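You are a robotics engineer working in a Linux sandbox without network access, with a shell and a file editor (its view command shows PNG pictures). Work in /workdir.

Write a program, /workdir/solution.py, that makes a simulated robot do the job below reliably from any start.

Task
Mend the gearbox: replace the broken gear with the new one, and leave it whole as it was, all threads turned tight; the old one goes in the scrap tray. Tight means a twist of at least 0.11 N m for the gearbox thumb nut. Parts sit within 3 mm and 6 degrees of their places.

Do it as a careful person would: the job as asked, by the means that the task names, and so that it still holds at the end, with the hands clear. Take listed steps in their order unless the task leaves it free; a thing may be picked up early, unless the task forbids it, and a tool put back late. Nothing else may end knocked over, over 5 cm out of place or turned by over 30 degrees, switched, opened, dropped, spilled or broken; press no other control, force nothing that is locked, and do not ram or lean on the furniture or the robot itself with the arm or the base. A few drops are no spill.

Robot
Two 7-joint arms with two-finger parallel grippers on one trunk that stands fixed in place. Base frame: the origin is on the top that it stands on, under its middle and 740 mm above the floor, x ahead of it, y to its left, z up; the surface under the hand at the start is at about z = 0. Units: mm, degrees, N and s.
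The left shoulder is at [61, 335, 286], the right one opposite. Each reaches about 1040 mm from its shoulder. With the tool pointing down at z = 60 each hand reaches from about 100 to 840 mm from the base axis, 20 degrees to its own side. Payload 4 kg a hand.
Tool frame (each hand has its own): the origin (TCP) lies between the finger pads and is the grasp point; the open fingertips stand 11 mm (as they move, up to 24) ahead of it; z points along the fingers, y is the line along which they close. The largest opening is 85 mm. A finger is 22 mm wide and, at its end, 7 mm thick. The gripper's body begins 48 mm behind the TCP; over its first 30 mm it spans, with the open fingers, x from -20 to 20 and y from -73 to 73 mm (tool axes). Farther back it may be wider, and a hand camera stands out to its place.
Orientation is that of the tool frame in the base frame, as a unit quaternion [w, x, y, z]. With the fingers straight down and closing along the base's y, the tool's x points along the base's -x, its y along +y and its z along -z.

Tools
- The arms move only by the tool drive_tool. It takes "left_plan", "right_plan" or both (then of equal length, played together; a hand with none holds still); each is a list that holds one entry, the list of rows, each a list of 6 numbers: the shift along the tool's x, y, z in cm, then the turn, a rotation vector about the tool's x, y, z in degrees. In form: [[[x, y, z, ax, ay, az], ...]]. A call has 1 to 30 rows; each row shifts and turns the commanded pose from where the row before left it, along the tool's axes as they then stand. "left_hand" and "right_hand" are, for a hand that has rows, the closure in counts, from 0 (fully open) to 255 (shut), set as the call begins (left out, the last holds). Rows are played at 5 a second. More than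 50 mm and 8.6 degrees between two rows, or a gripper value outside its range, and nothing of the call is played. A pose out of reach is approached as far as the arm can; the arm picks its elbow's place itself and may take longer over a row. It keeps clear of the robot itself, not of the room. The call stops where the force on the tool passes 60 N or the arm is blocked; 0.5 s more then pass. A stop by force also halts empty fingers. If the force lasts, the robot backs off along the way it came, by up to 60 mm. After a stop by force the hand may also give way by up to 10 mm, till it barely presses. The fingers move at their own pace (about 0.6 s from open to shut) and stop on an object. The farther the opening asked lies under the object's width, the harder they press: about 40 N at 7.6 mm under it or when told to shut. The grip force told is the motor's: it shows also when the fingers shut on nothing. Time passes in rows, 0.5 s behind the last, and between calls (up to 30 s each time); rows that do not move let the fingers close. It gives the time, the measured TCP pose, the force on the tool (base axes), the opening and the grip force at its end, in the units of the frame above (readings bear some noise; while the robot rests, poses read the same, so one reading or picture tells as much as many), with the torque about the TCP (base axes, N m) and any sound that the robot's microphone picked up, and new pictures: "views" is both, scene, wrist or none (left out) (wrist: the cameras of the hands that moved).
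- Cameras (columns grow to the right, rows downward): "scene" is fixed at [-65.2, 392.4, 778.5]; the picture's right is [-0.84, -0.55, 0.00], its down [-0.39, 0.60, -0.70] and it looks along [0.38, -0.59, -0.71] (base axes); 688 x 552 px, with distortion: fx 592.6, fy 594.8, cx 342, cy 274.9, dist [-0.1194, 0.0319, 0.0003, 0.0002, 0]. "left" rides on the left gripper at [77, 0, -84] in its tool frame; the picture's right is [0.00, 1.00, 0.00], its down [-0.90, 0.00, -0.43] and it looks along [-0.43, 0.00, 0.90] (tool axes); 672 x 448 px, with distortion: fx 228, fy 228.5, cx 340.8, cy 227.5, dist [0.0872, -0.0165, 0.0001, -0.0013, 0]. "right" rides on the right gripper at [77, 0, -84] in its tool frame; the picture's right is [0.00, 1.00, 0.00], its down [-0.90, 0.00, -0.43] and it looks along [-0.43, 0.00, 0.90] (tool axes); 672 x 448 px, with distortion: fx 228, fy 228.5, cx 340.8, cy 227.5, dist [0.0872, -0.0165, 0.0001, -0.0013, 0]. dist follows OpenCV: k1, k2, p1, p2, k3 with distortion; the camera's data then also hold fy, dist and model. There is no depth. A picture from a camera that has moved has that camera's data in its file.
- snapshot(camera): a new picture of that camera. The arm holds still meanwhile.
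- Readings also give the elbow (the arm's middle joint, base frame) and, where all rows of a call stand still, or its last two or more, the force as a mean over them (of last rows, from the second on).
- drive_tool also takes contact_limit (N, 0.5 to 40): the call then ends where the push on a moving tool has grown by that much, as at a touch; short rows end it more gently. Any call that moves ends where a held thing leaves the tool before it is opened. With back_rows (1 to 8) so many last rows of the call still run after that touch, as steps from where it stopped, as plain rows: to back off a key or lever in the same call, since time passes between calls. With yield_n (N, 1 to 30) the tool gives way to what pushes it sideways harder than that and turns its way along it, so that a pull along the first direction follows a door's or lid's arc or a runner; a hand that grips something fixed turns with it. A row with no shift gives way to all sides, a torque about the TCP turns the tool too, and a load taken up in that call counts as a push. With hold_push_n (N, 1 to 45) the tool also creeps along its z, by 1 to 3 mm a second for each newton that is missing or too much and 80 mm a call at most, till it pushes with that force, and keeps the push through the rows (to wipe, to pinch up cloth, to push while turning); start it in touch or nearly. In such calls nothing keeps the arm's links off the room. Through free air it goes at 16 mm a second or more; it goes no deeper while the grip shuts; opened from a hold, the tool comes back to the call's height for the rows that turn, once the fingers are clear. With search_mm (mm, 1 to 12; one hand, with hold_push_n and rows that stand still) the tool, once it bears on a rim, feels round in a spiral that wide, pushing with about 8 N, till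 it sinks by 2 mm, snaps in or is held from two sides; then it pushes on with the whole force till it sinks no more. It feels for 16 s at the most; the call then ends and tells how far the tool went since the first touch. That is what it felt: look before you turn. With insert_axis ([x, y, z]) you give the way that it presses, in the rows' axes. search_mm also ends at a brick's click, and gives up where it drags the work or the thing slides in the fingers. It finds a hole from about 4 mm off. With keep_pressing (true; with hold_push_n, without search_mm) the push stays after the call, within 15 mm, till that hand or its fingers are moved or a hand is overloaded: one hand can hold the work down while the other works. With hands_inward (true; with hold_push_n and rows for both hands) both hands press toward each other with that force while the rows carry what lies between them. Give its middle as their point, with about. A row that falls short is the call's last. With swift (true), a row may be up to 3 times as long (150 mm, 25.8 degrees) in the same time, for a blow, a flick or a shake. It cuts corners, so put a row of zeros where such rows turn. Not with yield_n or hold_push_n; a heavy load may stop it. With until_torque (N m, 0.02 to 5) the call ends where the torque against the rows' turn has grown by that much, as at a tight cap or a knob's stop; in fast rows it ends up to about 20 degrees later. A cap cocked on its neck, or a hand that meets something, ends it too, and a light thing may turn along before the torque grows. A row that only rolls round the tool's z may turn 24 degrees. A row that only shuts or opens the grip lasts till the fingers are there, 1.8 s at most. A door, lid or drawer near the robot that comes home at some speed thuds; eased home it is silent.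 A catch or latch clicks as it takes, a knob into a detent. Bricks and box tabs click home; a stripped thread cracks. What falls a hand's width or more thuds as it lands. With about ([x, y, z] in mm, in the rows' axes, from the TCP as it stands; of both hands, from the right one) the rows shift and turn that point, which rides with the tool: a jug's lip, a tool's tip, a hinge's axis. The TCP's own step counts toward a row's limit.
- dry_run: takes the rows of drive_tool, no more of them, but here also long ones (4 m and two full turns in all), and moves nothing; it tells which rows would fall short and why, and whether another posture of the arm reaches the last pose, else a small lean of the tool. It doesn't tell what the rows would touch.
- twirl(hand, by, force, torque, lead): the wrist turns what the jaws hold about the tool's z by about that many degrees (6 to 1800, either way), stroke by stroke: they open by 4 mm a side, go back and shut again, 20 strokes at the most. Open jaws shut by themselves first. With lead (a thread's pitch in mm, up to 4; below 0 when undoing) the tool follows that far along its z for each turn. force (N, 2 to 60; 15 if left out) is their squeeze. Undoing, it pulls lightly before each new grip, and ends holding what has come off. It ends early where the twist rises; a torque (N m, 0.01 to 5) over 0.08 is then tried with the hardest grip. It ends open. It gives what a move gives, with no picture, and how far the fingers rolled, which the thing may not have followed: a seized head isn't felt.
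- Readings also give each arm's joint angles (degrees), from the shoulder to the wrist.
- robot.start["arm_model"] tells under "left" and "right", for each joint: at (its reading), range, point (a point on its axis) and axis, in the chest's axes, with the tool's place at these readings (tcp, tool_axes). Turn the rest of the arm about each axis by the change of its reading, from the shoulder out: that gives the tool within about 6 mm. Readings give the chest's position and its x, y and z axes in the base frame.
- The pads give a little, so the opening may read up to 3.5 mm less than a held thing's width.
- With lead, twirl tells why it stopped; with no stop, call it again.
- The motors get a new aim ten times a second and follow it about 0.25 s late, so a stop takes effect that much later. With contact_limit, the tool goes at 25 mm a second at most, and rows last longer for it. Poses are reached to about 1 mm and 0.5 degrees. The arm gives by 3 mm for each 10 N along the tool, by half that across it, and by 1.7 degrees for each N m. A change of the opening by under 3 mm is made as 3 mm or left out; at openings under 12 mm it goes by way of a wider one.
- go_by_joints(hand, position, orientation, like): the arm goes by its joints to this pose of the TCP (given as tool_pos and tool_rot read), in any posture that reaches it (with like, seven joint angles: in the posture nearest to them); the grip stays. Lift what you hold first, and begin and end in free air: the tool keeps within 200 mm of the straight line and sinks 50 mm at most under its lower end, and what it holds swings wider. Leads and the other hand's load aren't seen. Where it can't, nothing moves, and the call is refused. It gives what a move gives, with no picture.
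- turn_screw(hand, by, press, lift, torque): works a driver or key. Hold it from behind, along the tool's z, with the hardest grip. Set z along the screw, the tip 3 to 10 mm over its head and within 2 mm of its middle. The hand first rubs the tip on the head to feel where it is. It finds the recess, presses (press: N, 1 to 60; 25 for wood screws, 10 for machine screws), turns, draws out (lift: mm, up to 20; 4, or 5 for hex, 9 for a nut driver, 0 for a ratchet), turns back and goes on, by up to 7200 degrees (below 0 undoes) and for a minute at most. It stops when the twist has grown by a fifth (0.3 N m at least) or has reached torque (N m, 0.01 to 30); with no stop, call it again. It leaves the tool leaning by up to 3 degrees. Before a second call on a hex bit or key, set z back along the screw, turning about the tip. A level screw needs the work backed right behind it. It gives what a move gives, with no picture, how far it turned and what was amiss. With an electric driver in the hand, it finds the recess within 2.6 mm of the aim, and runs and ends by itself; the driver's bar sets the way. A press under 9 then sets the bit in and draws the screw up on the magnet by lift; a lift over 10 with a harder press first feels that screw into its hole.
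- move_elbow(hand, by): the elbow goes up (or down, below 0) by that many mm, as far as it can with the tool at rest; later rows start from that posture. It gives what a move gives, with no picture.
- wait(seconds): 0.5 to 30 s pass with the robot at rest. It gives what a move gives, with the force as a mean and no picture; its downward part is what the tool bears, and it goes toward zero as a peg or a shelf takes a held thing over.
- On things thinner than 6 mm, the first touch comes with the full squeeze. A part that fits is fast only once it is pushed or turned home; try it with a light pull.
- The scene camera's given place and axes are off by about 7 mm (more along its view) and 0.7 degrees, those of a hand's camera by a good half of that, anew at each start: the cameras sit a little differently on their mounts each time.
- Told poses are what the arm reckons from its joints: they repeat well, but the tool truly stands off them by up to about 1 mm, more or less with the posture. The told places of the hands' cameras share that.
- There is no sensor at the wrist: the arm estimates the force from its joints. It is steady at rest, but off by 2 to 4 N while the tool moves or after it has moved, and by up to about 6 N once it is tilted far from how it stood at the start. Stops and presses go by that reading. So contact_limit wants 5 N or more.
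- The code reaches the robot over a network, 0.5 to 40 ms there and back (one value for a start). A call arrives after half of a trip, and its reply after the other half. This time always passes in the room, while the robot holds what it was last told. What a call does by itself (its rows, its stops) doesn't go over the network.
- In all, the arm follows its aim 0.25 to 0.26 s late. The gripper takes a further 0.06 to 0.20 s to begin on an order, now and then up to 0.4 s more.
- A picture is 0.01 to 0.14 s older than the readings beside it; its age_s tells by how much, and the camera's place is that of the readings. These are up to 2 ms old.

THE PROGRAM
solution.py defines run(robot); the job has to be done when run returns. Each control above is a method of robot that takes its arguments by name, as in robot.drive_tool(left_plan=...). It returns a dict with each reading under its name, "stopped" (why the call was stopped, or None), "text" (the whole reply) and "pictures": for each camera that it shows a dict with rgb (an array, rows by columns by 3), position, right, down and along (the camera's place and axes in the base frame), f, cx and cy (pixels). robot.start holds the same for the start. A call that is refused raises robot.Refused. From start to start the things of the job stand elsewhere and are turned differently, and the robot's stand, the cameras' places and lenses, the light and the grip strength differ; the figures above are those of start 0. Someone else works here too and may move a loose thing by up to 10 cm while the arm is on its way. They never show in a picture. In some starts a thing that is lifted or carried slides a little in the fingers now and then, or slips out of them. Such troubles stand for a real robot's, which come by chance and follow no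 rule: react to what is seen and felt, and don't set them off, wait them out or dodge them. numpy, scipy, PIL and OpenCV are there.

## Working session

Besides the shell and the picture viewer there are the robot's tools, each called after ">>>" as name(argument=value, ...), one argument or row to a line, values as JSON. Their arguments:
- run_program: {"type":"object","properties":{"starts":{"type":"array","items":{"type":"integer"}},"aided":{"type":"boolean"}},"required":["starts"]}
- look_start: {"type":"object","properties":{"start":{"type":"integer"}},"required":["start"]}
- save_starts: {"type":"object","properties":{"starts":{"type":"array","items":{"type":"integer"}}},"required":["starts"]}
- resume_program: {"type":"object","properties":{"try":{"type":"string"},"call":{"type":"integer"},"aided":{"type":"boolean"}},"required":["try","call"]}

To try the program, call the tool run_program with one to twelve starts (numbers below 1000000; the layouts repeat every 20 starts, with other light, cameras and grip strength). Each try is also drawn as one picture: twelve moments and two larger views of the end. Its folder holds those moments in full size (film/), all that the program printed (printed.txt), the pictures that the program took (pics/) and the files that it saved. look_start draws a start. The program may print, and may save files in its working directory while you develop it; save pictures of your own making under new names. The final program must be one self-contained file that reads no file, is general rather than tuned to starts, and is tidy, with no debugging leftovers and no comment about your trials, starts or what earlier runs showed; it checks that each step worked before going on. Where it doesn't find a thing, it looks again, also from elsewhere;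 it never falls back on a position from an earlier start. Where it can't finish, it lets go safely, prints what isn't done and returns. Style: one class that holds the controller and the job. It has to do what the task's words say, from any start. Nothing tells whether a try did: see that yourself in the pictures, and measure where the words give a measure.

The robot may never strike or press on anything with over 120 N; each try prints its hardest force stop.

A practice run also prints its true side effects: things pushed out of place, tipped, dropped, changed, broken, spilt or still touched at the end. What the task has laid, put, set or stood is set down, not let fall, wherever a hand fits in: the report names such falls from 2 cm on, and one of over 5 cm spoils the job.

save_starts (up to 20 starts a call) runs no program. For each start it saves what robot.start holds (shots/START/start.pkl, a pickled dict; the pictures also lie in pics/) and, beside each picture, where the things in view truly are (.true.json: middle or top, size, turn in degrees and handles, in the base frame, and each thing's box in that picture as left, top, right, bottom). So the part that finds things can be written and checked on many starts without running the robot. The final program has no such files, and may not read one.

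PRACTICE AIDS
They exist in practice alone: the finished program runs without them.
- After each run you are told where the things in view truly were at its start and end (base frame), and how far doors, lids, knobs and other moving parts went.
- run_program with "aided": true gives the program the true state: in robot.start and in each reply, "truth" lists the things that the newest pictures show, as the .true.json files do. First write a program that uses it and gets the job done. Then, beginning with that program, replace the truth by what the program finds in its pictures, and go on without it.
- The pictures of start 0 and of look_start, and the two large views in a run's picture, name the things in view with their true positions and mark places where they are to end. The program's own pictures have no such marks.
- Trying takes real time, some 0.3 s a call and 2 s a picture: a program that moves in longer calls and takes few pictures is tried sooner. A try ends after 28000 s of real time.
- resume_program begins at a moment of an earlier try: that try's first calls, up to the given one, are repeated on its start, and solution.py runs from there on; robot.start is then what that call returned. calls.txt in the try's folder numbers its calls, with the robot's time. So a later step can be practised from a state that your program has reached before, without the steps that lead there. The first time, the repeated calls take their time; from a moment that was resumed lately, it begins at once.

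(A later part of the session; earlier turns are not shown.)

```bash
cd /workdir; sed -n 401,800p dev/part_job.py; cat dev/part_dev.py
```

```text
                raise LookupError("the gearbox is nowhere to be seen")
            box = locate_gearbox(views[-1:])
        self.boxes = dict.fromkeys(SIDE, box)
        fitted = [name for name in PARTS if name not in ("new gear", "scrap tray")]
        self.places = {name: self.seat(name) for name in fitted}
        for name in ("new gear", "scrap tray"):
            score, pose = self.spot(views, name, self.heights() == 0)
            if score > PARTS[name].sure:
                self.places[name] = pose
        self.clutter = clutter_heights(views, self.heights())
        for hand in SIDE:
            self.use(hand)
            views += self.measure_gearbox()
        self.places.update({name: self.seat(name) for name in fitted})
        for name in ("new gear", "scrap tray"):
            if name not in self.places:
                self.find(name)
        self.clutter = clutter_heights(views, self.heights(clutter=False))

    def measure_gearbox(self):
        """Calibrate the camera in use on the gearbox; returns the views that it took."""
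        views, box = [], self.boxes[self.hand]
        for shift in (0, 25):
            for roll, z, ahead in ((310, 140, -20), (220, 140, -30), (220, 120, 40),
                                   (130, 140, -20), (40, 140, -30)):
                rot = pointing(self.bearing(box[0]) + roll + shift)
                self.travel((box[0] + ahead * rot[:, 0] + UP * (z + shift), rot))
                views.append(self.look())
            self.mount_errors[self.hand][:] = 0
            score, self.boxes[self.hand] = calibrate(views[-5:], box)
            if score > PARTS["top plate"].sure:
                return views
        raise LookupError("the gearbox cannot be measured")

    # ------------------------------------------------------------ taking and setting down

    def load(self):
        """Points of the held part (tool frame)."""
        return placed(self.hold, PARTS[self.held].edges[:, :3]) if self.held else np.zeros((0, 3))

    def mark_released(self):
        self.places[self.held] = compose(self.measured(), self.hold)
        self.held = None

    def release(self, opening):
        if self.held:
            self.mark_released()
        self.drive([STILL], opening)

    def note_obstacle(self, points):
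        """Remember that the lowest of some points (tool frame) may have met something."""
        points = placed(self.measured(), points)
        points = points[points[:, 2] < points[:, 2].min() + 8]
        np.maximum.at(self.clutter, cells(points), points[:, 2])

    def grasps(self, name):
        """Tool poses from which a part can be taken as it lies, and its width between the pads.
        One that has tumbled is taken across its rim, so that leaning the tool turns it back up."""
        part, (place, rot) = PARTS[name], self.places[name]
        tilt, toward = tilt_of(rot), heading(rot[:, 2])
        if tilt < 55 or part.stretch:
            frame = turn(unit(np.cross(UP, rot[:, 2])) * tilt * (tilt > 4))
            yaws = heading(rot[:, 0]) + np.array([180, 0]) if part.stretch else self.yaws(place)
            rots = [frame @ pointing(yaw) for yaw in yaws]
            depth, width = part.hold, part.width
        else:
            ring = part.rings[part.rings[:, 1].argmax()]
            place = place + rot[:, 2] * ring[2:].mean()
            ways = self.yaws(place) if tilt > 170 else [toward]
            rots = [pointing(way + 180, LEAN[0]) for way in ways] + [pointing(way, LEAN[1]) for way in ways]
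            depth, width = fingertip(2 * part.radius) - 11, 2 * part.radius
        floor = self.places[name][0][2] - resting(part, rot)
        fingers = np.vstack(hand_blocks(width))
        tools = [(place - depth * r[:, 2] + aside * r[:, 0], r) for aside in (0, 5, -5) for r in rots]
        return [(p + UP * max(0, floor + 1.5 - placed((p, r), fingers)[:, 2].min()), r)
                for p, r in tools], width

    def close_on(self, name, width):
        """Shut the fingers on a part, which that centres between them."""
        self.drive([STILL], SHUT)
        part = PARTS[name]
        if abs(self.read("grip_width") - width) > 1 + 0.06 * width:
            self.doubtful.add(name)
            self.release(min(OPEN, width + 18))
            raise RuntimeError("the fingers did not close on it as they should")
        offset, rot = relative(self.measured(), self.places.pop(name))
        if part.stretch:
            rot = pointing(0 if rot[0, 0] < 0 else 180).T
        self.held, self.hold = name, (offset * [1, 0, 1], rot)

    def pick_up(self, name):
        part, pose = PARTS[name], self.places[name]
        tools, width = self.grasps(name)
        opening = min(OPEN, width + part.opening - part.width)
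        tool = self.roomiest(tools, opening, name)
        near = compose(tool, (-30 * UP, LEVEL))
        self.travel(near, opening)
        blocked = self.touch(near, 5, 10) > 2
        if not blocked:
            view = self.look()
            score, seen = fit([view], part, slide([view], part, pose, 4)[1], [2, 2, 0.1, 0.1, 0.1, 1])
            if score < 0.7 * part.sure or apart(seen[0], pose[0]) > 4:
                raise RuntimeError("it is no longer where it was")
            shift = (seen[0] - pose[0]) / 2
            self.places[name] = pose[0] + shift, pose[1]
            blocked = self.touch((tool[0] + shift, tool[1]), 4, 10) > 3
        if blocked:
            self.note_obstacle(hand_points(opening))
            self.doubtful.add(name)
            raise RuntimeError("something is in the fingers' way")
        self.settle()
        self.close_on(name, width)

    def take_off(self, name):
        """Take a part off its shaft or stud."""
        part, place = PARTS[name], self.places[name][0]
        yaw = yaw_of(self.seat(name)[1] @ pointing(0)) + 180 * (self.hand == "right")
        tool = place + UP * part.hold, pointing(self.bearing(place) + 60 if name in NUTS else yaw)
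        self.travel(tool, part.opening)
        if self.touch(tool, 5, 10) > 3:
            self.doubtful.add(name)
            raise RuntimeError("something is in the fingers' way")
        self.settle()
        if name in NUTS:
            self.unscrew()
            self.places[name] = compose(self.measured(), (UP * part.hold, pointing(0)))
        self.close_on(name, part.width)
        self.move(at_height(self.aim, self.aim[0][2] + 16), step=2)

    def fetch(self, name, *next_places):
        self.find(name, *next_places)
        if self.seated(name, 9):
            self.take_off(name)
        else:
            self.pick_up(name)

    def check_hold(self):
        """Look whether the held part has slid in the fingers, and if so note where it is now."""
        part, view = PARTS[self.held], self.look()
        place, rot = compose(view.tool, self.hold)
        spun = rot if part.stretch else spin([view], part, (place, rot), 3)[1][1]
        guess = slide([view], part, (place, spun), 8, view.tool[1].T[[0, 2]])[1]
        score, seen = fit([view], part, guess, [3, 1, 3, 1, 3, 3], view.tool[1])
        if score < 0.7 * part.sure:
            return False
        ray, shift = unit(place - camera(view)[0]), seen[0] - place
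        across = abs(shift @ unit(np.cross(ray, view.tool[1][:, 1])))
        tipped = tilt_of(rot.T @ seen[1]) > 4
        if across > 1.2 or abs(shift @ ray) > 4 or tipped:
            self.hold = relative(view.tool, (seen[0], seen[1] if tipped else rot))
            self.hold[0][1] = 0
        return True

    def held_lean(self):
        """The tool's lean at which the held part is upright."""
        axis = self.hold[1][:, 2]
        return np.degrees(np.arctan2(axis[0], -axis[2]))

    def carrying(self, place, yaw):
        """The tool pose that has the held part's middle at a place, as upright as can be."""
        rot = pointing(yaw, np.clip(self.held_lean(), *LEAN))
        return place - rot @ self.hold[0], rot

    def carrying_yaws(self, place):
        """The yaws at which the held part may be put somewhere: a long one lies along the gearbox."""
        if PARTS[self.held].stretch:
            return [yaw_of(self.boxes[self.hand][1] @ self.hold[1].T)]
        return self.yaws(place)

    def set_down(self, place):
        """Set the held part down by touch; place is a point on what it is to stand on."""
        width = self.read("grip_width")
        opening = min(OPEN, width + 18)
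        points = np.vstack([self.load(), *hand_blocks(width)])
        tools = [self.carrying(place, yaw) for yaw in self.carrying_yaws(place)]
        tool = self.roomiest([at_height(t, place[2] - (points @ t[1][2]).min()) for t in tools], opening)
        self.travel(tool)
        early = self.touch(at_height(tool, tool[0][2] - 12)) - 12
        if not -11 < early < 9:
            self.note_obstacle(self.load())
            self.check_hold()
            raise RuntimeError("it did not touch down where it should")
        if abs(self.held_lean()) > 12:
            self.doubtful.add(self.held)
        self.release(opening)

    def free_spot(self, name, taken):
        """A place with room round a part, near the hand and in both hands' reach."""
        room = ndimage.distance_transform_edt(~taken) * CELL - PARTS[name].radius
        along = self.boxes[self.hand][1][:2, 0] / CELL
        room = np.min([ndimage.shift(room, along * d, order=0)
                       for d in np.linspace(-1, 1, 7) * PARTS[name].stretch * 1.1], 0)
        aloof = ndimage.distance_transform_edt(self.clutter < 40) * CELL
        merit = (np.minimum(room, 45) + 0.1 * np.minimum(aloof, 120)
                 - 0.06 * apart(TABLE, self.seat(name)[0]))
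        merit -= 1000 * ~(self.reaches("left", TABLE) & self.reaches("right", TABLE))
        return TABLE[np.unravel_index(merit.argmax(), merit.shape)]

    def park(self):
        """Set the held part down on the table, keeping room for the top plate while that is on."""
        taken = (self.heights() > 0) | (apart(TABLE, [0, 0]) < 110)
        if self.held != "top plate" and self.seated("top plate", 9):
            plate = self.free_spot("top plate", taken), self.boxes[self.hand][1]
            taken |= footprint(placed(plate, PARTS["top plate"].edges[:, :3])) > 0
        self.set_down(self.free_spot(self.held, taken))

    # ------------------------------------------------------------ nuts and handwheel

    def stroke(self, way, advance):
        """Rows that let the fingers act, then turn by three quarters (way 1 tightens) and advance."""
        return [STILL] * 3 + [[0, 0, way * 0.01 * (i < advance * 10), 0, 0, way * 23] for i in range(12)]

    def held_by_thread(self):
        """Pull lightly on the gripped nut. If it stays where it is, ease off again."""
        z = self.measured()[0][2]
        pull = round((z + 3.5 - self.aim[0][2]) / 10, 2)
        self.drive([[0, 0, -pull, 0, 0, 0], STILL])
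        if self.measured()[0][2] > z + 1.7:
            return False
        self.drive([[0, 0, pull, 0, 0, 0]])
        return True

    def unscrew(self):
        """Undo the nut between the open fingers; it ends up in them."""
        for _ in range(16):
            self.drive(self.stroke(-1, 0.8), SHUT)
            if not self.held_by_thread():
                return
            self.drive(self.stroke(1, 0), 32)
        self.release(32)
        raise RuntimeError("it does not come off its stud")

    def twist(self):
        """Turn the nut on till the hardest grip slips, and tell the torque that this took."""
        means = []
        for opening in (32, SHUT):
            self.drive([STILL] * 3, opening)
            torques = []
            for _ in range(12):
                self.drive([[0, 0, 0, 0, 0, 3]])
                torques.append(self.read("wrist_torque")[2])
            means.append(np.mean(torques[3:]))
        self.drive([STILL] * 3 + [[0, 0, 0, 0, 0, -18]] * 4, 32)
        return means[1] - means[0]

    def screw_on(self, name):
        """Run down and tighten the held nut, which rests on its stud."""
        home = self.seat(name)[0] + UP * (PARTS[name].hold + 0.3)
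        self.drive([[0, 0, 0.1, 0, 0, 0]] + self.stroke(1, 0.8), 17)
        if not self.held_by_thread():
            self.drive([STILL], SHUT)
            self.doubtful.add(name)
            raise RuntimeError("the thread did not take")
        self.mark_released()
        self.places[name] = self.seat(name)
        self.drive(self.stroke(-1, 0), 32)
        self.move((home + UP * 3.5, pointing(yaw_of(self.aim[1]))))
        self.settle()
        for strokes in range(2, 15):
            self.drive(self.stroke(1, np.clip(self.aim[0][2] - home[2], 0, 0.8)), 17)
            self.drive(self.stroke(-1, 0), 32)
            if strokes >= 8 and self.twist() > TIGHT:
                return
        raise RuntimeError("it does not get tight")

    def press_home(self, name):
        """Push the handwheel onto its shaft with the shut fingers till it snaps in."""
        tool = self.seat(name)[0] + UP * (6 + fingertip(SHUT)), self.aim[1]
        self.travel(tool, SHUT)
        self.touch(at_height(tool, tool[0][2] - 6))
        for force in (25, 45):
            self.drive([STILL] * 10, hold_push_n=force)
        self.drive([[0, 0, -3.5, 0, 0, 0]])
        self.aim = at_height(self.aim, self.measured()[0][2])
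        if "snap" not in self.heard:
            raise RuntimeError("it did not snap in")

    # ------------------------------------------------------------ the job

    def strip(self, name):
        self.fetch(name)
        self.park()
        self.find(name)

    def scrap(self, name):
        tray = self.find("scrap tray")
        self.fetch(name, tray[0])
        if abs(self.held_lean()) > 12:
            raise RuntimeError("it has to be stood up first")
        self.set_down(at_height(tray, 4)[0])
        tray = self.find("scrap tray")
        if radial(PARTS["scrap tray"], relative(tray, self.find(name))[0]) > 25:
            raise RuntimeError("it is not in the tray")

    def mount(self, name):
        self.fetch(name, self.seat(name)[0])
        part, place = PARTS[name], self.seat(name)[0]
        yaw = self.bearing(place) - 24 if name in NUTS else self.carrying_yaws(place)[0]
        self.demand_straight_hold()
        self.travel(self.carrying(place, yaw))
        if not self.check_hold():
            self.doubtful.add(name)
            raise RuntimeError("it does not hang in the fingers as it should")
        self.demand_straight_hold()
        tool = self.carrying(place, yaw)
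        self.move(at_height(tool, self.aim[0][2]))
        self.settle()
        self.heard = ""
        self.insert(tool, 7.5 if name in NUTS else 4)
        if name in NUTS:
            self.screw_on(name)
        self.release(part.opening)
        if name == "handwheel":
            self.press_home(name)
        self.find(name)
        if not self.seated(name, 4.5):
            raise RuntimeError("it does not sit in its place")

    def demand_straight_hold(self):
        """A nut has to hang on the axis that the wrist turns about; other parts nearly upright."""
        lean, aside = abs(self.held_lean()), abs(self.hold[0][0])
        if lean > 12 or self.held in NUTS and (lean > 4 or aside > 2.5):
            raise RuntimeError("it has to be set down and taken anew")

    def insert(self, tool, slack):
        """Lower the held part onto its shaft or stud, feeling for the way where it catches."""
        below = at_height(tool, tool[0][2] - 4)
        if self.touch(below) < slack + 4:
            return
        self.drive([STILL] * 3, hold_push_n=8, search_mm=5)
        if self.touch(at_height(self.aim, below[0][2])) < slack + 4:
            return
        if "gear" in self.held:
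            self.drive([[0, 0, 0, 0, 0, a] for a in [2] * 3 + [-2] * 6 + [2] * 3], hold_push_n=5)
            self.aim = at_height(self.aim, self.measured()[0][2])
            if self.touch(at_height(self.aim, below[0][2])) < slack + 4:
                return
        self.doubtful.add(self.held)
        raise RuntimeError("it does not go down into its place")

    def persist(self, step, name):
        """Try a step till it works; what a failed try leaves in the hand is set down first."""
        self.hands = ["right", "left"]
        for _ in range(10):
            try:
                if self.held:
                    self.park()
                return step(name)
            except self.troubles as trouble:
                print(f"{name}: {trouble}")
        raise RuntimeError(f"too many tries with the {name}")

    def withdraw(self):
        """Set down whatever is still held, right here if need be, and take the hand away."""
        try:
            if self.held:
                self.park()
        except self.troubles:
            if self.held:
                self.touch(at_height(self.aim, 0))
        self.release(min(OPEN, self.read("grip_width") + 18))
        self.retire()

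    def mend(self):
        covers = ["handwheel", *NUTS, "top plate", "yellow gear"]
        steps = ([(self.strip, name) for name in covers] + [(self.scrap, "broken gear")]
                 + [(self.mount, name) for name in ["new gear", *reversed(covers)]])
        try:
            self.survey()
            while steps:
                self.persist(*steps[0])
                steps.pop(0)
            print("The gearbox is mended and the broken gear is in the scrap tray.")
        except (LookupError, *self.troubles) as trouble:
            print(f"Stopped, as {trouble}. Not done:",
                  ", ".join(f"{step.__name__} {name}" for step, name in steps))
        try:
            self.withdraw()
        except self.troubles as trouble:
            print(f"The hand is not clear, as {trouble}.")


def run(robot):
    GearboxMender(robot).mend()


# ================================================================ development only
import pickle, time, traceback, os
np.set_printoptions(precision=1, suppress=True, linewidth=220)
_LOG = open("log.txt", "w", buffering=1)
_TN = {'handwheel':'red handwheel','near nut':'gearbox thumb nut','far nut':'gearbox thumb nut','top plate':'green top plate','yellow gear':'yellow gear','broken gear':'broken gear','new gear':'new gear','scrap tray':'scrap tray'}
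_print = print
def log(*a): _print(*a, file=_LOG)
def print(*a): _print('[%.0f]' % _M.reply.get('time', 0), *a); log('PRINT', *a)
def _fp(p): return None if p is None else '%s h%.1f t%.0f' % (p[0], heading(p[1][:, 0]), tilt_of(p[1]))
class _Proxy:
    def __init__(s, r): s.r = r; s.start = r.start; s.Refused = r.Refused; s.n = 0; s.k = 0; s.truth = []
    def __getattr__(s, name):
        def call(**k):
            s.n += 1
            try: res = getattr(s.r, name)(**k)
            except Exception as e: log('#%d' % s.n, name, 'REFUSED', e); raise
            m = _M; h = m.hand
            if name == 'snapshot':
                s.k += 1; s.truth = [t for t in res.get('truth') or [] if 'centre' in t]
                pic = dict(res['pictures'][h]); pic['rgb'] = cv2.imencode('.png', pic['rgb'])[1]
                pickle.dump({'pic': pic, 'truth': s.truth, 'pose': m.measured(), 'hand': h, 'w': m.read('grip_width'), 'err': m.mount_errors[h].copy(), 'white': m.whites.get(h), 'places': dict(m.places), 'box': m.boxes.get(h), 'held': m.held, 'hold': m.hold}, open('v_%03d.pkl' % s.k, 'wb'))
                log('#%d' % s.n, 'snap', s.k)
            elif name == 'dry_run':
                if 'every row' not in res['text']: log('#%d' % s.n, 'dry', res['text'][:200])
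            else:
                R = Rotation.from_quat(np.roll(res[h + '_tool_rot'], -1)).as_matrix()
                rows = k.get(h + '_plan', [[]])[0]
                if len(rows) == 1 and rows[0][5] == 3: return res
                log('#%d %.1f' % (s.n, res['time']), traceback.extract_stack()[-3].name[:6], h[0], len(rows), np.array(res[h + '_tool_pos']), 'y%.1f t%.0f' % ((yaw_of(R) + 180) % 360 - 180, 180 - tilt_of(R)), 'F', np.array(res[h + '_ft_force']), 'w', res[h + '_grip_width'], {a: b for a, b in k.items() if 'plan' not in a and name == 'drive_tool'} or '', (res['stopped'] or '')[:90].replace('stopped in ', '').replace('the force on the tool changed by as much as was asked', 'CONTACT'), *[l for l in res['text'].split('\n') if l.startswith('heard') or 'short' in l])
            return res
        return call
def _truth(name, near):
    c = [t for t in _M.robot.truth if t['name'] == _TN[name]]
    if not c: return ''
    t = min(c, key=lambda t: apart(t['centre'], near)); return 'TRUE %s y%s t%s' % (t['centre'], t['yaw'], t['tilt'])
def _wrap(name, show):
    f = getattr(GearboxMender, name)
    def g(s, *a, **k):
        t0 = time.process_time(); r = f(s, *a, **k); log('   >', name, show(s, a, r), 'cpu %.1f' % (time.process_time() - t0)); return r
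    g.__name__ = name; setattr(GearboxMender, name, g)
_wrap('inspect', lambda s, a, r: '%s %s %s' % (a[0], _fp(r), _truth(a[0], r[0] if r else a[1])))
_wrap('spot', lambda s, a, r: '%s %.2f %s' % (a[1], r[0], _fp(r[1])))
_wrap('check_hold', lambda s, a, r: '%s %s %s lean %.1f at %s %s' % (s.held, r, s.hold[0], s.held_lean(), compose(s.measured(), s.hold)[0], _truth(s.held, s.aim[0])))
_wrap('twist', lambda s, a, r: '%.3f' % r)
_wrap('free_spot', lambda s, a, r: '%s %s' % (a[0], r))
_wrap('measure_gearbox', lambda s, a, r: '%s %s %s' % (_fp(s.boxes[s.hand]), s.mount_errors[s.hand], _truth('top plate', [0, 0])))
_fit = fit
def fit(views, part, pose, *a, **k):
    r = _fit(views, part, pose, *a, **k); who = traceback.extract_stack()[-2].name
    if who != 'locate': log('     fit', who, '%.2f' % r[0], _fp(r[1]))
    return r
_persist = GearboxMender.persist
def _p(s, step, name):
    log('=====', step.__name__, name, 'call', s.robot.n)
    pickle.dump({k: v for k, v in s.__dict__.items() if k not in ('robot', 'troubles', 'reply')}, open('state_%s_%s.pkl' % (step.__name__, name.replace(' ', '_')), 'wb'))
    return _persist(s, step, name)
GearboxMender.persist = _p
def run(robot):
    global _M
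    _M = GearboxMender(_Proxy(robot))
    try: _dev(_M)
    except Exception: print(traceback.format_exc())
def _dev(m): m.mend()
```

```bash
cd /workdir/runs/023_start9; awk '/===== mount far nut/,/===== mount near nut/' log.txt | cut -c1-220 | grep -v "move  \|dry" | head -120
```

```text
===== mount far nut call 413
#416 647.9 move r 11 [157.1 -84.9 124.7] y-90.2 t0 F [ 2.1 -0.4 -0.3] w 85.2 {'right_hand': 0} 
#417 snap 56
   > spot far nut 0.68 [157.7 -85.5   6. ] h0.1 t0 cpu 0.1
   > inspect far nut [157.7 -85.5   6. ] h0.1 t0 TRUE [157.0, -86.0, 6.0] y-149.0 t0 cpu 0.2
#420 649.5 move r 4 [157.2 -85.3  72.8] y-89.8 t0 F [ 2.3 -1.1 -2. ] w 40.4 {'right_hand': 135} 
#421 650.9 touch r 4 [157.  -85.4  56.3] y-89.8 t0 F [ 1.7 -2.8 -0.5] w 40.4 {'contact_limit': 10} 
#422 snap 57
     fit pick_up 0.70 [158.1 -85.3   6. ] h0.1 t0
#423 653.2 touch r 8 [157.4 -85.5  25.9] y-89.8 t0 F [ 1.5 -3.5  1.8] w 40.4 {'contact_limit': 10} 
#424 654.9 settle r 6 [157.1 -85.2  26.3] y-90.2 t0 F [ 1.3 -0.8  0.1] w 40.4  
#425 656.0 close_ r 1 [157.1 -85.2  26.3] y-90.2 t0 F [ 1.2 -0.8  0.3] w 22.4 {'right_hand': 255} 
#427 658.1 move r 7 [157.2 -84.9  74.6] y-90.2 t0 F [ 1.  -0.8 -0.2] w 22.4  
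#428 661.7 move r 15 [337.6 -88.  107.2] y17.0 t0 F [ 1.7 -1.4 -1.5] w 22.4  
#429 snap 58
     fit check_hold 0.63 [339.8 -86.3  86.2] h107.4 t1
   > check_hold far nut True [-2.7  0.  21. ] lean 0.2 at [340.1 -87.1  86.2] TRUE [339.0, -87.0, 87.0] y-42.0 t0 cpu 0.1
PRINT far nut: it has to be set down and taken anew
   > free_spot top plate [222.5  45.    0. ] cpu 0.0
   > free_spot far nut [147.5 -82.5   0. ] cpu 0.0
#432 665.5 move r 15 [146.8 -79.9  74.8] y-90.0 t0 F [ 2.1 -1.   0.5] w 22.4  
#433 669.8 touch r 20 [146.6 -79.1  26.1] y-89.8 t0 F [ 0.6 -0.7  1.5] w 22.4 {'contact_limit': 7} row 19 (right hand): CONTACT; the
#434 670.7 releas r 1 [146.6 -79.1  26.1] y-89.8 t0 F [ 0.7 -0.3  0.7] w 40.0 {'right_hand': 134} 
#437 672.1 move r 3 [146.7 -79.6  73. ] y-89.8 t0 F [ 1.  -0.6 -1. ] w 40.0  
#438 674.0 move r 5 [145.6 -81.5 125.4] y-89.8 t0 F [ 2.3 -1.3 -0.8] w 84.8 {'right_hand': 0} 
#439 snap 59
   > spot far nut 0.62 [147.4 -79.1   6. ] h0.0 t0 cpu 0.1
   > inspect far nut [147.4 -79.1   6. ] h0.0 t0 TRUE [147.0, -80.0, 6.0] y-148.0 t0 cpu 0.2
#442 675.6 move r 4 [146.3 -78.4  73. ] y-89.8 t0 F [ 2.2 -0.8  1. ] w 40.4 {'right_hand': 135} 
#443 677.0 touch r 4 [146.6 -79.3  56.3] y-89.8 t0 F [1.7 0.  0.3] w 40.4 {'contact_limit': 10} 
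#444 snap 60
     fit pick_up 0.71 [147.8 -79.2   6. ] h0.0 t0
#445 679.2 touch r 8 [146.6 -78.8  26. ] y-89.8 t0 F [ 1.  -0.2 -0.9] w 40.4 {'contact_limit': 10} 
#446 681.0 settle r 6 [147.  -78.3  26. ] y-89.8 t0 F [ 1.4 -0.2 -0.1] w 40.4  
#447 681.9 close_ r 1 [147.  -78.3  26. ] y-89.8 t0 F [ 1.6 -0.2  0.1] w 22.4 {'right_hand': 255} 
#449 683.6 move r 6 [146.9 -78.5  74.8] y-89.8 t0 F [ 0.9 -0.9 -1. ] w 22.4  
#450 687.2 move r 15 [336.7 -88.4 106.6] y16.8 t0 F [ 1.5 -1.  -0.2] w 22.4  
#451 snap 61
     fit check_hold 0.63 [339.9 -86.6  85.4] h106.6 t2
   > check_hold far nut True [-3.7  0.  21.2] lean 0.2 at [340.1 -87.3  85.4] TRUE [339.0, -88.0, 87.0] y-42.0 t0 cpu 0.1
PRINT far nut: it has to be set down and taken anew
   > free_spot top plate [222.5  45.    0. ] cpu 0.0
   > free_spot far nut [147.5 -82.5   0. ] cpu 0.0
#454 688.2 move r 1 [336.5 -88.4 108.7] y16.7 t0 F [ 1.5 -0.9 -0.7] w 22.4  
#455 692.0 move r 15 [146.9 -78.3  75.7] y-89.8 t0 F [ 2.5  0.3 -0.5] w 22.4  
#456 696.1 touch r 20 [146.2 -78.7  28.3] y-89.8 t0 F [ 0.5 -1.8  0. ] w 22.4 {'contact_limit': 7} row 18 (right hand): CONTACT; the
#457 697.2 releas r 1 [146.9 -78.2  28.2] y-89.8 t0 F [ 0.9 -0.9  0.7] w 40.0 {'right_hand': 134} 
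#460 698.5 move r 3 [146.7 -78.5  73.2] y-89.8 t0 F [ 1.  -2.2 -1.2] w 40.0  
#461 700.8 move r 5 [145.2 -81.5 125.4] y-90.0 t0 F [ 0.7 -1.5 -0.6] w 85.2 {'right_hand': 0} 
#462 snap 62
   > spot far nut 0.63 [147.6 -78.5   6. ] h0.0 t0 cpu 0.1
   > inspect far nut [147.6 -78.5   6. ] h0.0 t0 TRUE [147.0, -79.0, 6.0] y-148.0 t0 cpu 0.2
#465 702.4 move r 4 [146.8 -77.9  72.9] y-89.9 t0 F [ 2.  -1.  -1.2] w 39.6 {'right_hand': 135} 
#466 703.7 touch r 4 [147.2 -78.1  56.1] y-89.9 t0 F [-0.2 -1.  -1. ] w 39.6 {'contact_limit': 10} 
#467 snap 63
     fit pick_up 0.70 [147.7 -78.9   6. ] h0.0 t0
#468 706.0 touch r 8 [147.  -78.1  26.2] y-89.9 t0 F [ 1.8 -1.6  0.3] w 39.6 {'contact_limit': 10} 
#469 707.7 settle r 6 [147.  -78.1  26.3] y-90.2 t0 F [1.2 0.3 0.6] w 39.6  
#470 708.8 close_ r 1 [146.9 -78.2  26.2] y-90.2 t0 F [1.2 0.1 0.7] w 22.4 {'right_hand': 255} 
#472 711.0 move r 7 [146.6 -78.1  74.2] y-90.2 t0 F [ 1.7 -1.7 -1.5] w 22.4  
#473 714.6 move r 15 [337.  -88.6 107. ] y16.9 t0 F [ 0.6 -1.4 -0.7] w 22.4  
#474 snap 64
     fit check_hold 0.61 [339.6 -87.1  86.3] h106.9 t1
   > check_hold far nut True [-2.9  0.  20.7] lean 0.1 at [339.9 -87.7  86.3] TRUE [339.0, -88.0, 87.0] y-41.0 t1 cpu 0.1
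PRINT far nut: it has to be set down and taken anew
   > free_spot top plate [222.5  45.    0. ] cpu 0.0
   > free_spot far nut [147.5 -82.5   0. ] cpu 0.0
#477 718.4 move r 15 [147.4 -78.5  74.5] y-90.0 t0 F [ 1.9 -1.2 -0.8] w 22.4  
#478 722.5 touch r 20 [146.7 -78.7  27.4] y-89.8 t0 F [ 1.1 -1.7  2.1] w 22.4 {'contact_limit': 7} row 18 (right hand): CONTACT; the
#479 723.4 releas r 1 [146.6 -78.7  27.4] y-89.8 t0 F [ 1.4 -1.5  1.5] w 40.0 {'right_hand': 134} 
#482 724.8 move r 3 [146.8 -78.8  73.1] y-89.8 t0 F [ 1.6 -1.6  0. ] w 40.0  
#483 726.9 move r 5 [146.2 -80.9 125.3] y-89.8 t0 F [ 1.3 -0.9 -0.3] w 85.2 {'right_hand': 0} 
#484 snap 65
   > spot far nut 0.62 [147.3 -79.4   6. ] h0.1 t0 cpu 0.1
   > inspect far nut [147.3 -79.4   6. ] h0.1 t0 TRUE [147.0, -80.0, 6.0] y-148.0 t0 cpu 0.2
#487 728.5 move r 4 [147.  -78.6  73. ] y-89.8 t0 F [ 2.  -0.5 -1.3] w 39.6 {'right_hand': 135} 
#488 729.9 touch r 4 [146.2 -78.8  56.4] y-89.8 t0 F [ 1.1 -1.3 -0.3] w 39.6 {'contact_limit': 10} 
#489 snap 66
     fit pick_up 0.69 [147.6 -79.7   6. ] h0.1 t0
#490 732.1 touch r 8 [146.8 -78.5  26.2] y-89.8 t0 F [ 1.1 -1.2 -0.2] w 39.6 {'contact_limit': 10} 
#491 733.9 settle r 6 [146.5 -79.   26. ] y-90.0 t0 F [ 0.3 -1.7  0.3] w 39.6  
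#492 735.0 close_ r 1 [146.8 -78.5  26. ] y-90.0 t0 F [ 0.9 -1.2 -0.3] w 22.4 {'right_hand': 255} 
#494 736.8 move r 6 [146.2 -78.6  74.2] y-90.0 t0 F [ 2.6 -0.8 -0.5] w 22.4  
#495 740.4 move r 15 [336.6 -87.7 106.8] y16.9 t0 F [ 1.5 -1.4 -0.9] w 22.4  
#496 snap 67
     fit check_hold 0.63 [339.5 -85.9  87. ] h106.8 t1
   > check_hold far nut True [-3.2  0.  19.8] lean 0.0 at [339.7 -86.7  87. ] TRUE [339.0, -87.0, 87.0] y-41.0 t1 cpu 0.1
PRINT far nut: it has to be set down and taken anew
   > free_spot top plate [222.5  45.    0. ] cpu 0.0
   > free_spot far nut [147.5 -82.5   0. ] cpu 0.0
#499 744.3 move r 15 [147.  -78.9  73.6] y-89.9 t0 F [ 0.6 -1.3 -1.2] w 22.4  
#500 748.4 touch r 20 [146.8 -78.9  26.1] y-89.8 t0 F [ 2.6 -2.3  0.8] w 22.4 {'contact_limit': 7} row 18 (right hand): CONTACT; the
#501 749.6 releas r 1 [146.8 -78.9  26. ] y-89.8 t0 F [ 2.6 -1.9  0.5] w 40.0 {'right_hand': 134} 
#504 750.8 move r 3 [146.5 -78.4  72.8] y-89.8 t0 F [ 0.6 -1.  -1.3] w 40.0  
#505 753.0 move r 5 [145.8 -81.8 124.7] y-89.9 t0 F [ 1.4 -2.2 -0.8] w 85.2 {'right_hand': 0} 
#506 snap 68
   > spot far nut 0.66 [147.9 -80.3   6. ] h-0.2 t0 cpu 0.1
   > inspect far nut [147.9 -80.3   6. ] h-0.2 t0 TRUE [147.0, -81.0, 6.0] y-148.0 t0 cpu 0.2
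#509 754.7 move r 4 [147.2 -79.5  72.4] y-89.8 t0 F [ 1.  -2.2  1.6] w 39.6 {'right_hand': 135} 
#510 756.0 touch r 4 [146.9 -79.3  56.2] y-89.8 t0 F [ 1.6 -2.3 -1.6] w 39.6 {'contact_limit': 10} 
#511 snap 69
     fit pick_up 0.72 [148.  -80.4   6. ] h-0.2 t0
#512 758.4 touch r 8 [147.6 -80.2  25.7] y-89.8 t0 F [ 0.4 -1.3 -0.4] w 39.6 {'contact_limit': 10} 
#513 760.1 settle r 6 [147.4 -79.5  26. ] y-90.2 t0 F [ 0.8 -1.5 -1.4] w 39.6  
#514 761.2 close_ r 1 [147.5 -79.5  26. ] y-90.2 t0 F [ 0.9 -1.6 -1.4] w 22.0 {'right_hand': 255} 
#516 763.2 move r 6 [146.9 -79.6  74.2] y-90.2 t0 F [ 3.7 -1.5 -0.7] w 22.0  
#517 766.8 move r 15 [337.9 -88.1 106.7] y17.0 t0 F [ 2.7 -0.6  0.1] w 22.0  
#518 snap 70
     fit check_hold 0.61 [339.9 -86.6  87. ] h106.8 t0
   > check_hold far nut True [-2.5  0.  19.7] lean 0.2 at [340.1 -87.4  87. ] TRUE [340.0, -87.0, 87.0] y-41.0 t0 cpu 0.1
#519 767.7 move r 1 [335.3 -88.6 107.2] y17.0 t0 F [ 2.1 -1.9 -0.4] w 22.0  
#520 769.4 settle r 6 [335.2 -88.3 106.5] y16.9 t0 F [ 1.7 -1.6 -0.5] w 22.0  
#521 771.6 touch r 9 [336.1 -89.9  90.7] y16.9 t0 F [ 3.7 -2.6  0.7] w 22.0 {'contact_limit': 7} row 8 (right hand): CONTACT; the 
#522 776.3 screw_ r 16 [338.  -91.2  89.6] y100.7 t0 F [ 3.9 -8.   1.1] w 22.4 {'right_hand': 204} 
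#523 777.3 held_b r 2 [337.9 -91.2  89.6] y100.5 t0 F [  6.9  -6.  -11.7] w 22.0  
#524 778.0 held_b r 1 [338.  -91.2  89.6] y100.5 t0 F [ 4.7 -7.2 -1.2] w 22.0  
#525 784.1 screw_ r 15 [335.1 -89.2  88.4] y16.8 t0 F [ 2.3 -0.5  0.8] w 32.4 {'right_hand': 159} 
#526 784.9 move r 1 [336.8 -88.3  89.6] y16.8 t0 F [ 1.5 -0.8  0.4] w 32.4  
#527 786.6 settle r 6 [337.  -88.6  89.2] y16.9 t0 F [-0.4 -1.1 -1. ] w 32.4  
#528 787.3 move r 1 [338.4 -88.2  89.1] y16.9 t0 F [-0.5 -0.1 -1. ] w 32.4  
```

```bash
cd /workdir/runs/023_start6; grep "=====\|>\|PRINT\|left the tool\|heard" log.txt | cut -c1-200
```

```text
   > spot new gear 0.35 [125.8 134.5  18. ] h31.6 t0 cpu 0.2
   > spot scrap tray 0.51 [ 276.4 -169.6   12. ] h-108.5 t0 cpu 1.2
   > measure_gearbox [389.   -1.3   0. ] h89.9 t0 [ 2.7  0.3  2.9 -0.6  0.3  0.1] TRUE [388.0, 0.0, 55.0] y-90.0 t0 cpu 1.4
   > measure_gearbox [388.5  -1.3   0. ] h89.7 t0 [ 0.2  1.3  2.2 -0.1 -0.1  0.3] TRUE [388.0, 0.0, 55.0] y-90.0 t0 cpu 1.3
===== strip handwheel call 46
   > inspect handwheel [388.7  36.8  73.5] h89.7 t0 TRUE [388.0, 38.0, 74.0] y-90.0 t0 cpu 0.2
#56 75.8 move r 8 [389.2  37.1 109.2] y-90.4 t0 F [-1.  -0.1 -2.1] w 47.9   heard: pop
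   > free_spot top plate [272.5  57.5   0. ] cpu 0.0
   > free_spot handwheel [357.5 200.    0. ] cpu 0.0
   > spot handwheel 0.70 [358.1 199.4  10.5] h28.9 t0 cpu 0.1
   > inspect handwheel [358.1 199.4  10.5] h28.9 t0 TRUE [357.0, 201.0, 11.0] y-90.0 t0 cpu 0.2
===== strip near nut call 67
   > inspect near nut [389.   87.6  66. ] h89.7 t0 TRUE [388.0, 89.0, 66.0] y-90.0 t0 cpu 0.1
   > free_spot top plate [272.5  57.5   0. ] cpu 0.0
   > free_spot near nut [440.  177.5   0. ] cpu 0.0
   > spot near nut 0.69 [440.2 175.7   6. ] h0.0 t0 cpu 0.1
   > inspect near nut [440.2 175.7   6. ] h0.0 t0 TRUE [440.0, 177.0, 6.0] y-153.0 t0 cpu 0.2
===== strip far nut call 117
   > inspect far nut [387.9 -90.2  66. ] h89.7 t0 TRUE [388.0, -89.0, 66.0] y-90.0 t0 cpu 0.1
   > free_spot top plate [272.5  57.5   0. ] cpu 0.0
   > free_spot far nut [ 380.  -197.5    0. ] cpu 0.0
   > spot far nut 0.67 [ 380.3 -199.3    6. ] h0.1 t0 cpu 0.1
   > inspect far nut [ 380.3 -199.3    6. ] h0.1 t0 TRUE [380.0, -198.0, 6.0] y-143.0 t0 cpu 0.2
===== strip top plate call 167
   > inspect top plate [388.5  -1.3  55. ] h89.7 t0 TRUE [388.0, 0.0, 55.0] y-90.0 t0 cpu 0.2
   > free_spot top plate [272.5  57.5   0. ] cpu 0.0
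   > spot top plate 0.51 [272.3  57.5   4.9] h89.7 t0 cpu 0.6
   > inspect top plate [272.3  57.5   4.9] h89.7 t0 TRUE [271.0, 59.0, 5.0] y-90.0 t0 cpu 0.8
===== strip yellow gear call 188
   > inspect yellow gear [388.2 -39.4  40. ] h89.7 t0 TRUE [388.0, -38.0, 40.0] y-90.0 t0 cpu 0.2
   > free_spot yellow gear [177.5 -67.5   0. ] cpu 0.0
   > spot yellow gear 0.53 [177.4 -67.7  17.9] h0.1 t0 cpu 0.1
   > inspect yellow gear [177.4 -67.7  17.9] h0.1 t0 TRUE [177.0, -67.0, 18.0] y-90.0 t0 cpu 0.3
===== scrap broken gear call 209
   > spot scrap tray 0.65 [ 279.5 -171.3   12. ] h71.1 t0 cpu 0.7
   > inspect scrap tray [ 279.5 -171.3   12. ] h71.1 t0 TRUE [279.0, -171.0, 12.0] y-109.0 t0 cpu 0.8
   > inspect broken gear [388.5  -1.3  40. ] h89.7 t0 TRUE [388.0, 0.0, 40.0] y-90.0 t0 cpu 0.2
   > spot scrap tray 0.65 [ 279.6 -171.3   12. ] h71.1 t0 cpu 0.7
   > inspect scrap tray [ 279.6 -171.3   12. ] h71.1 t0 TRUE [279.0, -171.0, 12.0] y-109.0 t0 cpu 0.9
   > spot broken gear 0.46 [ 279.6 -172.6   19.5] h0.7 t0 cpu 0.2
   > inspect broken gear [ 279.6 -172.6   19.5] h0.7 t0 TRUE [279.0, -171.0, 22.0] y-90.0 t0 cpu 0.4
===== mount new gear call 238
   > spot new gear 0.50 [132.  139.6  18. ] h32.2 t0 cpu 0.1
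   > inspect new gear [132.  139.6  18. ] h32.2 t0 TRUE [131.0, 141.0, 18.0] y118.0 t0 cpu 0.3
   > check_hold new gear True [ 0.3 -0.  33.3] lean -0.2 at [388.5  -1.9 101.4] TRUE [388.0, 0.0, 102.0] y118.0 t1 cpu 0.2
   > inspect new gear [388.5  -1.3  40. ] h89.7 t0 TRUE [388.0, 0.0, 40.0] y118.0 t0 cpu 0.2
===== mount yellow gear call 263
   > spot yellow gear 0.54 [177.  -67.7  17.9] h0.3 t0 cpu 0.2
   > inspect yellow gear [177.  -67.7  17.9] h0.3 t0 TRUE [177.0, -67.0, 18.0] y-90.0 t0 cpu 0.3
   > check_hold yellow gear True [-0.1 -0.  32.9] lean 0.2 at [388.  -39.3  97.7] TRUE [387.0, -38.0, 98.0] y-90.0 t1 cpu 0.2
   > inspect yellow gear [388.2 -39.4  40. ] h89.7 t0 TRUE [388.0, -38.0, 40.0] y-90.0 t0 cpu 0.2
===== mount top plate call 288
   > spot top plate 0.51 [271.9  57.5   4.9] h89.6 t0 cpu 0.6
   > inspect top plate [271.9  57.5   4.9] h89.6 t0 TRUE [271.0, 59.0, 5.0] y-90.0 t0 cpu 0.8
   > check_hold top plate True [ 0.   0.  19.7] lean 0.0 at [388.6  -1.3  85. ] TRUE [388.0, 0.0, 85.0] y-90.0 t0 cpu 0.1
   > inspect top plate [388.5  -1.3  55. ] h89.7 t0 TRUE [388.0, 0.0, 55.0] y-90.0 t0 cpu 0.2
===== mount far nut call 313
   > spot far nut 0.69 [ 380.1 -199.3    6. ] h-0.0 t0 cpu 0.1
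   > inspect far nut [ 380.1 -199.3    6. ] h-0.0 t0 TRUE [380.0, -198.0, 6.0] y-143.0 t0 cpu 0.2
   > check_hold far nut True [-0.3 -0.  20.1] lean 0.2 at [387.8 -89.6  86.8] TRUE [387.0, -89.0, 87.0] y-25.0 t1 cpu 0.1
   > twist 0.069 cpu 0.1
   > twist 0.130 cpu 0.1
   > twist 0.171 cpu 0.1
   > inspect far nut [387.9 -90.2  66. ] h89.7 t0 TRUE [388.0, -89.0, 66.0] y-39.0 t0 cpu 0.2
===== mount near nut call 445
   > spot near nut 0.67 [440.6 175.6   6. ] h0.0 t0 cpu 0.1
   > inspect near nut [440.6 175.6   6. ] h0.0 t0 TRUE [440.0, 177.0, 6.0] y-153.0 t0 cpu 0.2
   > check_hold near nut True [-0.2 -0.  21. ] lean 0.3 at [389.3  87.5  87.7] TRUE [388.0, 87.0, 88.0] y-35.0 t1 cpu 0.1
   > twist 0.010 cpu 0.1
   > twist 0.070 cpu 0.0
   > twist 0.131 cpu 0.1
   > twist 0.378 cpu 0.1
   > inspect near nut [389.   87.6  66. ] h89.7 t0 TRUE [388.0, 89.0, 66.0] y-66.0 t0 cpu 0.2
===== mount handwheel call 604
   > spot handwheel 0.70 [358.  199.7  10.5] h28.1 t0 cpu 0.1
   > inspect handwheel [358.  199.7  10.5] h28.1 t0 TRUE [357.0, 201.0, 11.0] y-90.0 t0 cpu 0.2
   > check_hold handwheel True [ 0.1 -0.  20.1] lean -0.2 at [388.8  36.5  99.7] TRUE [388.0, 38.0, 100.0] y-90.0 t0 cpu 0.2
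#629 954.9 press_ r 10 [388.7  36.3 103.3] y-89.9 t1 F [-5.6 -7.2 24.8] w 0.0 {'hold_push_n': 25}  heard: snap
   > inspect handwheel [388.7  36.8  73.5] h89.7 t0 TRUE [388.0, 38.0, 74.0] y-89.0 t0 cpu 0.2
PRINT The gearbox is mended and the broken gear is in the scrap tray.
```

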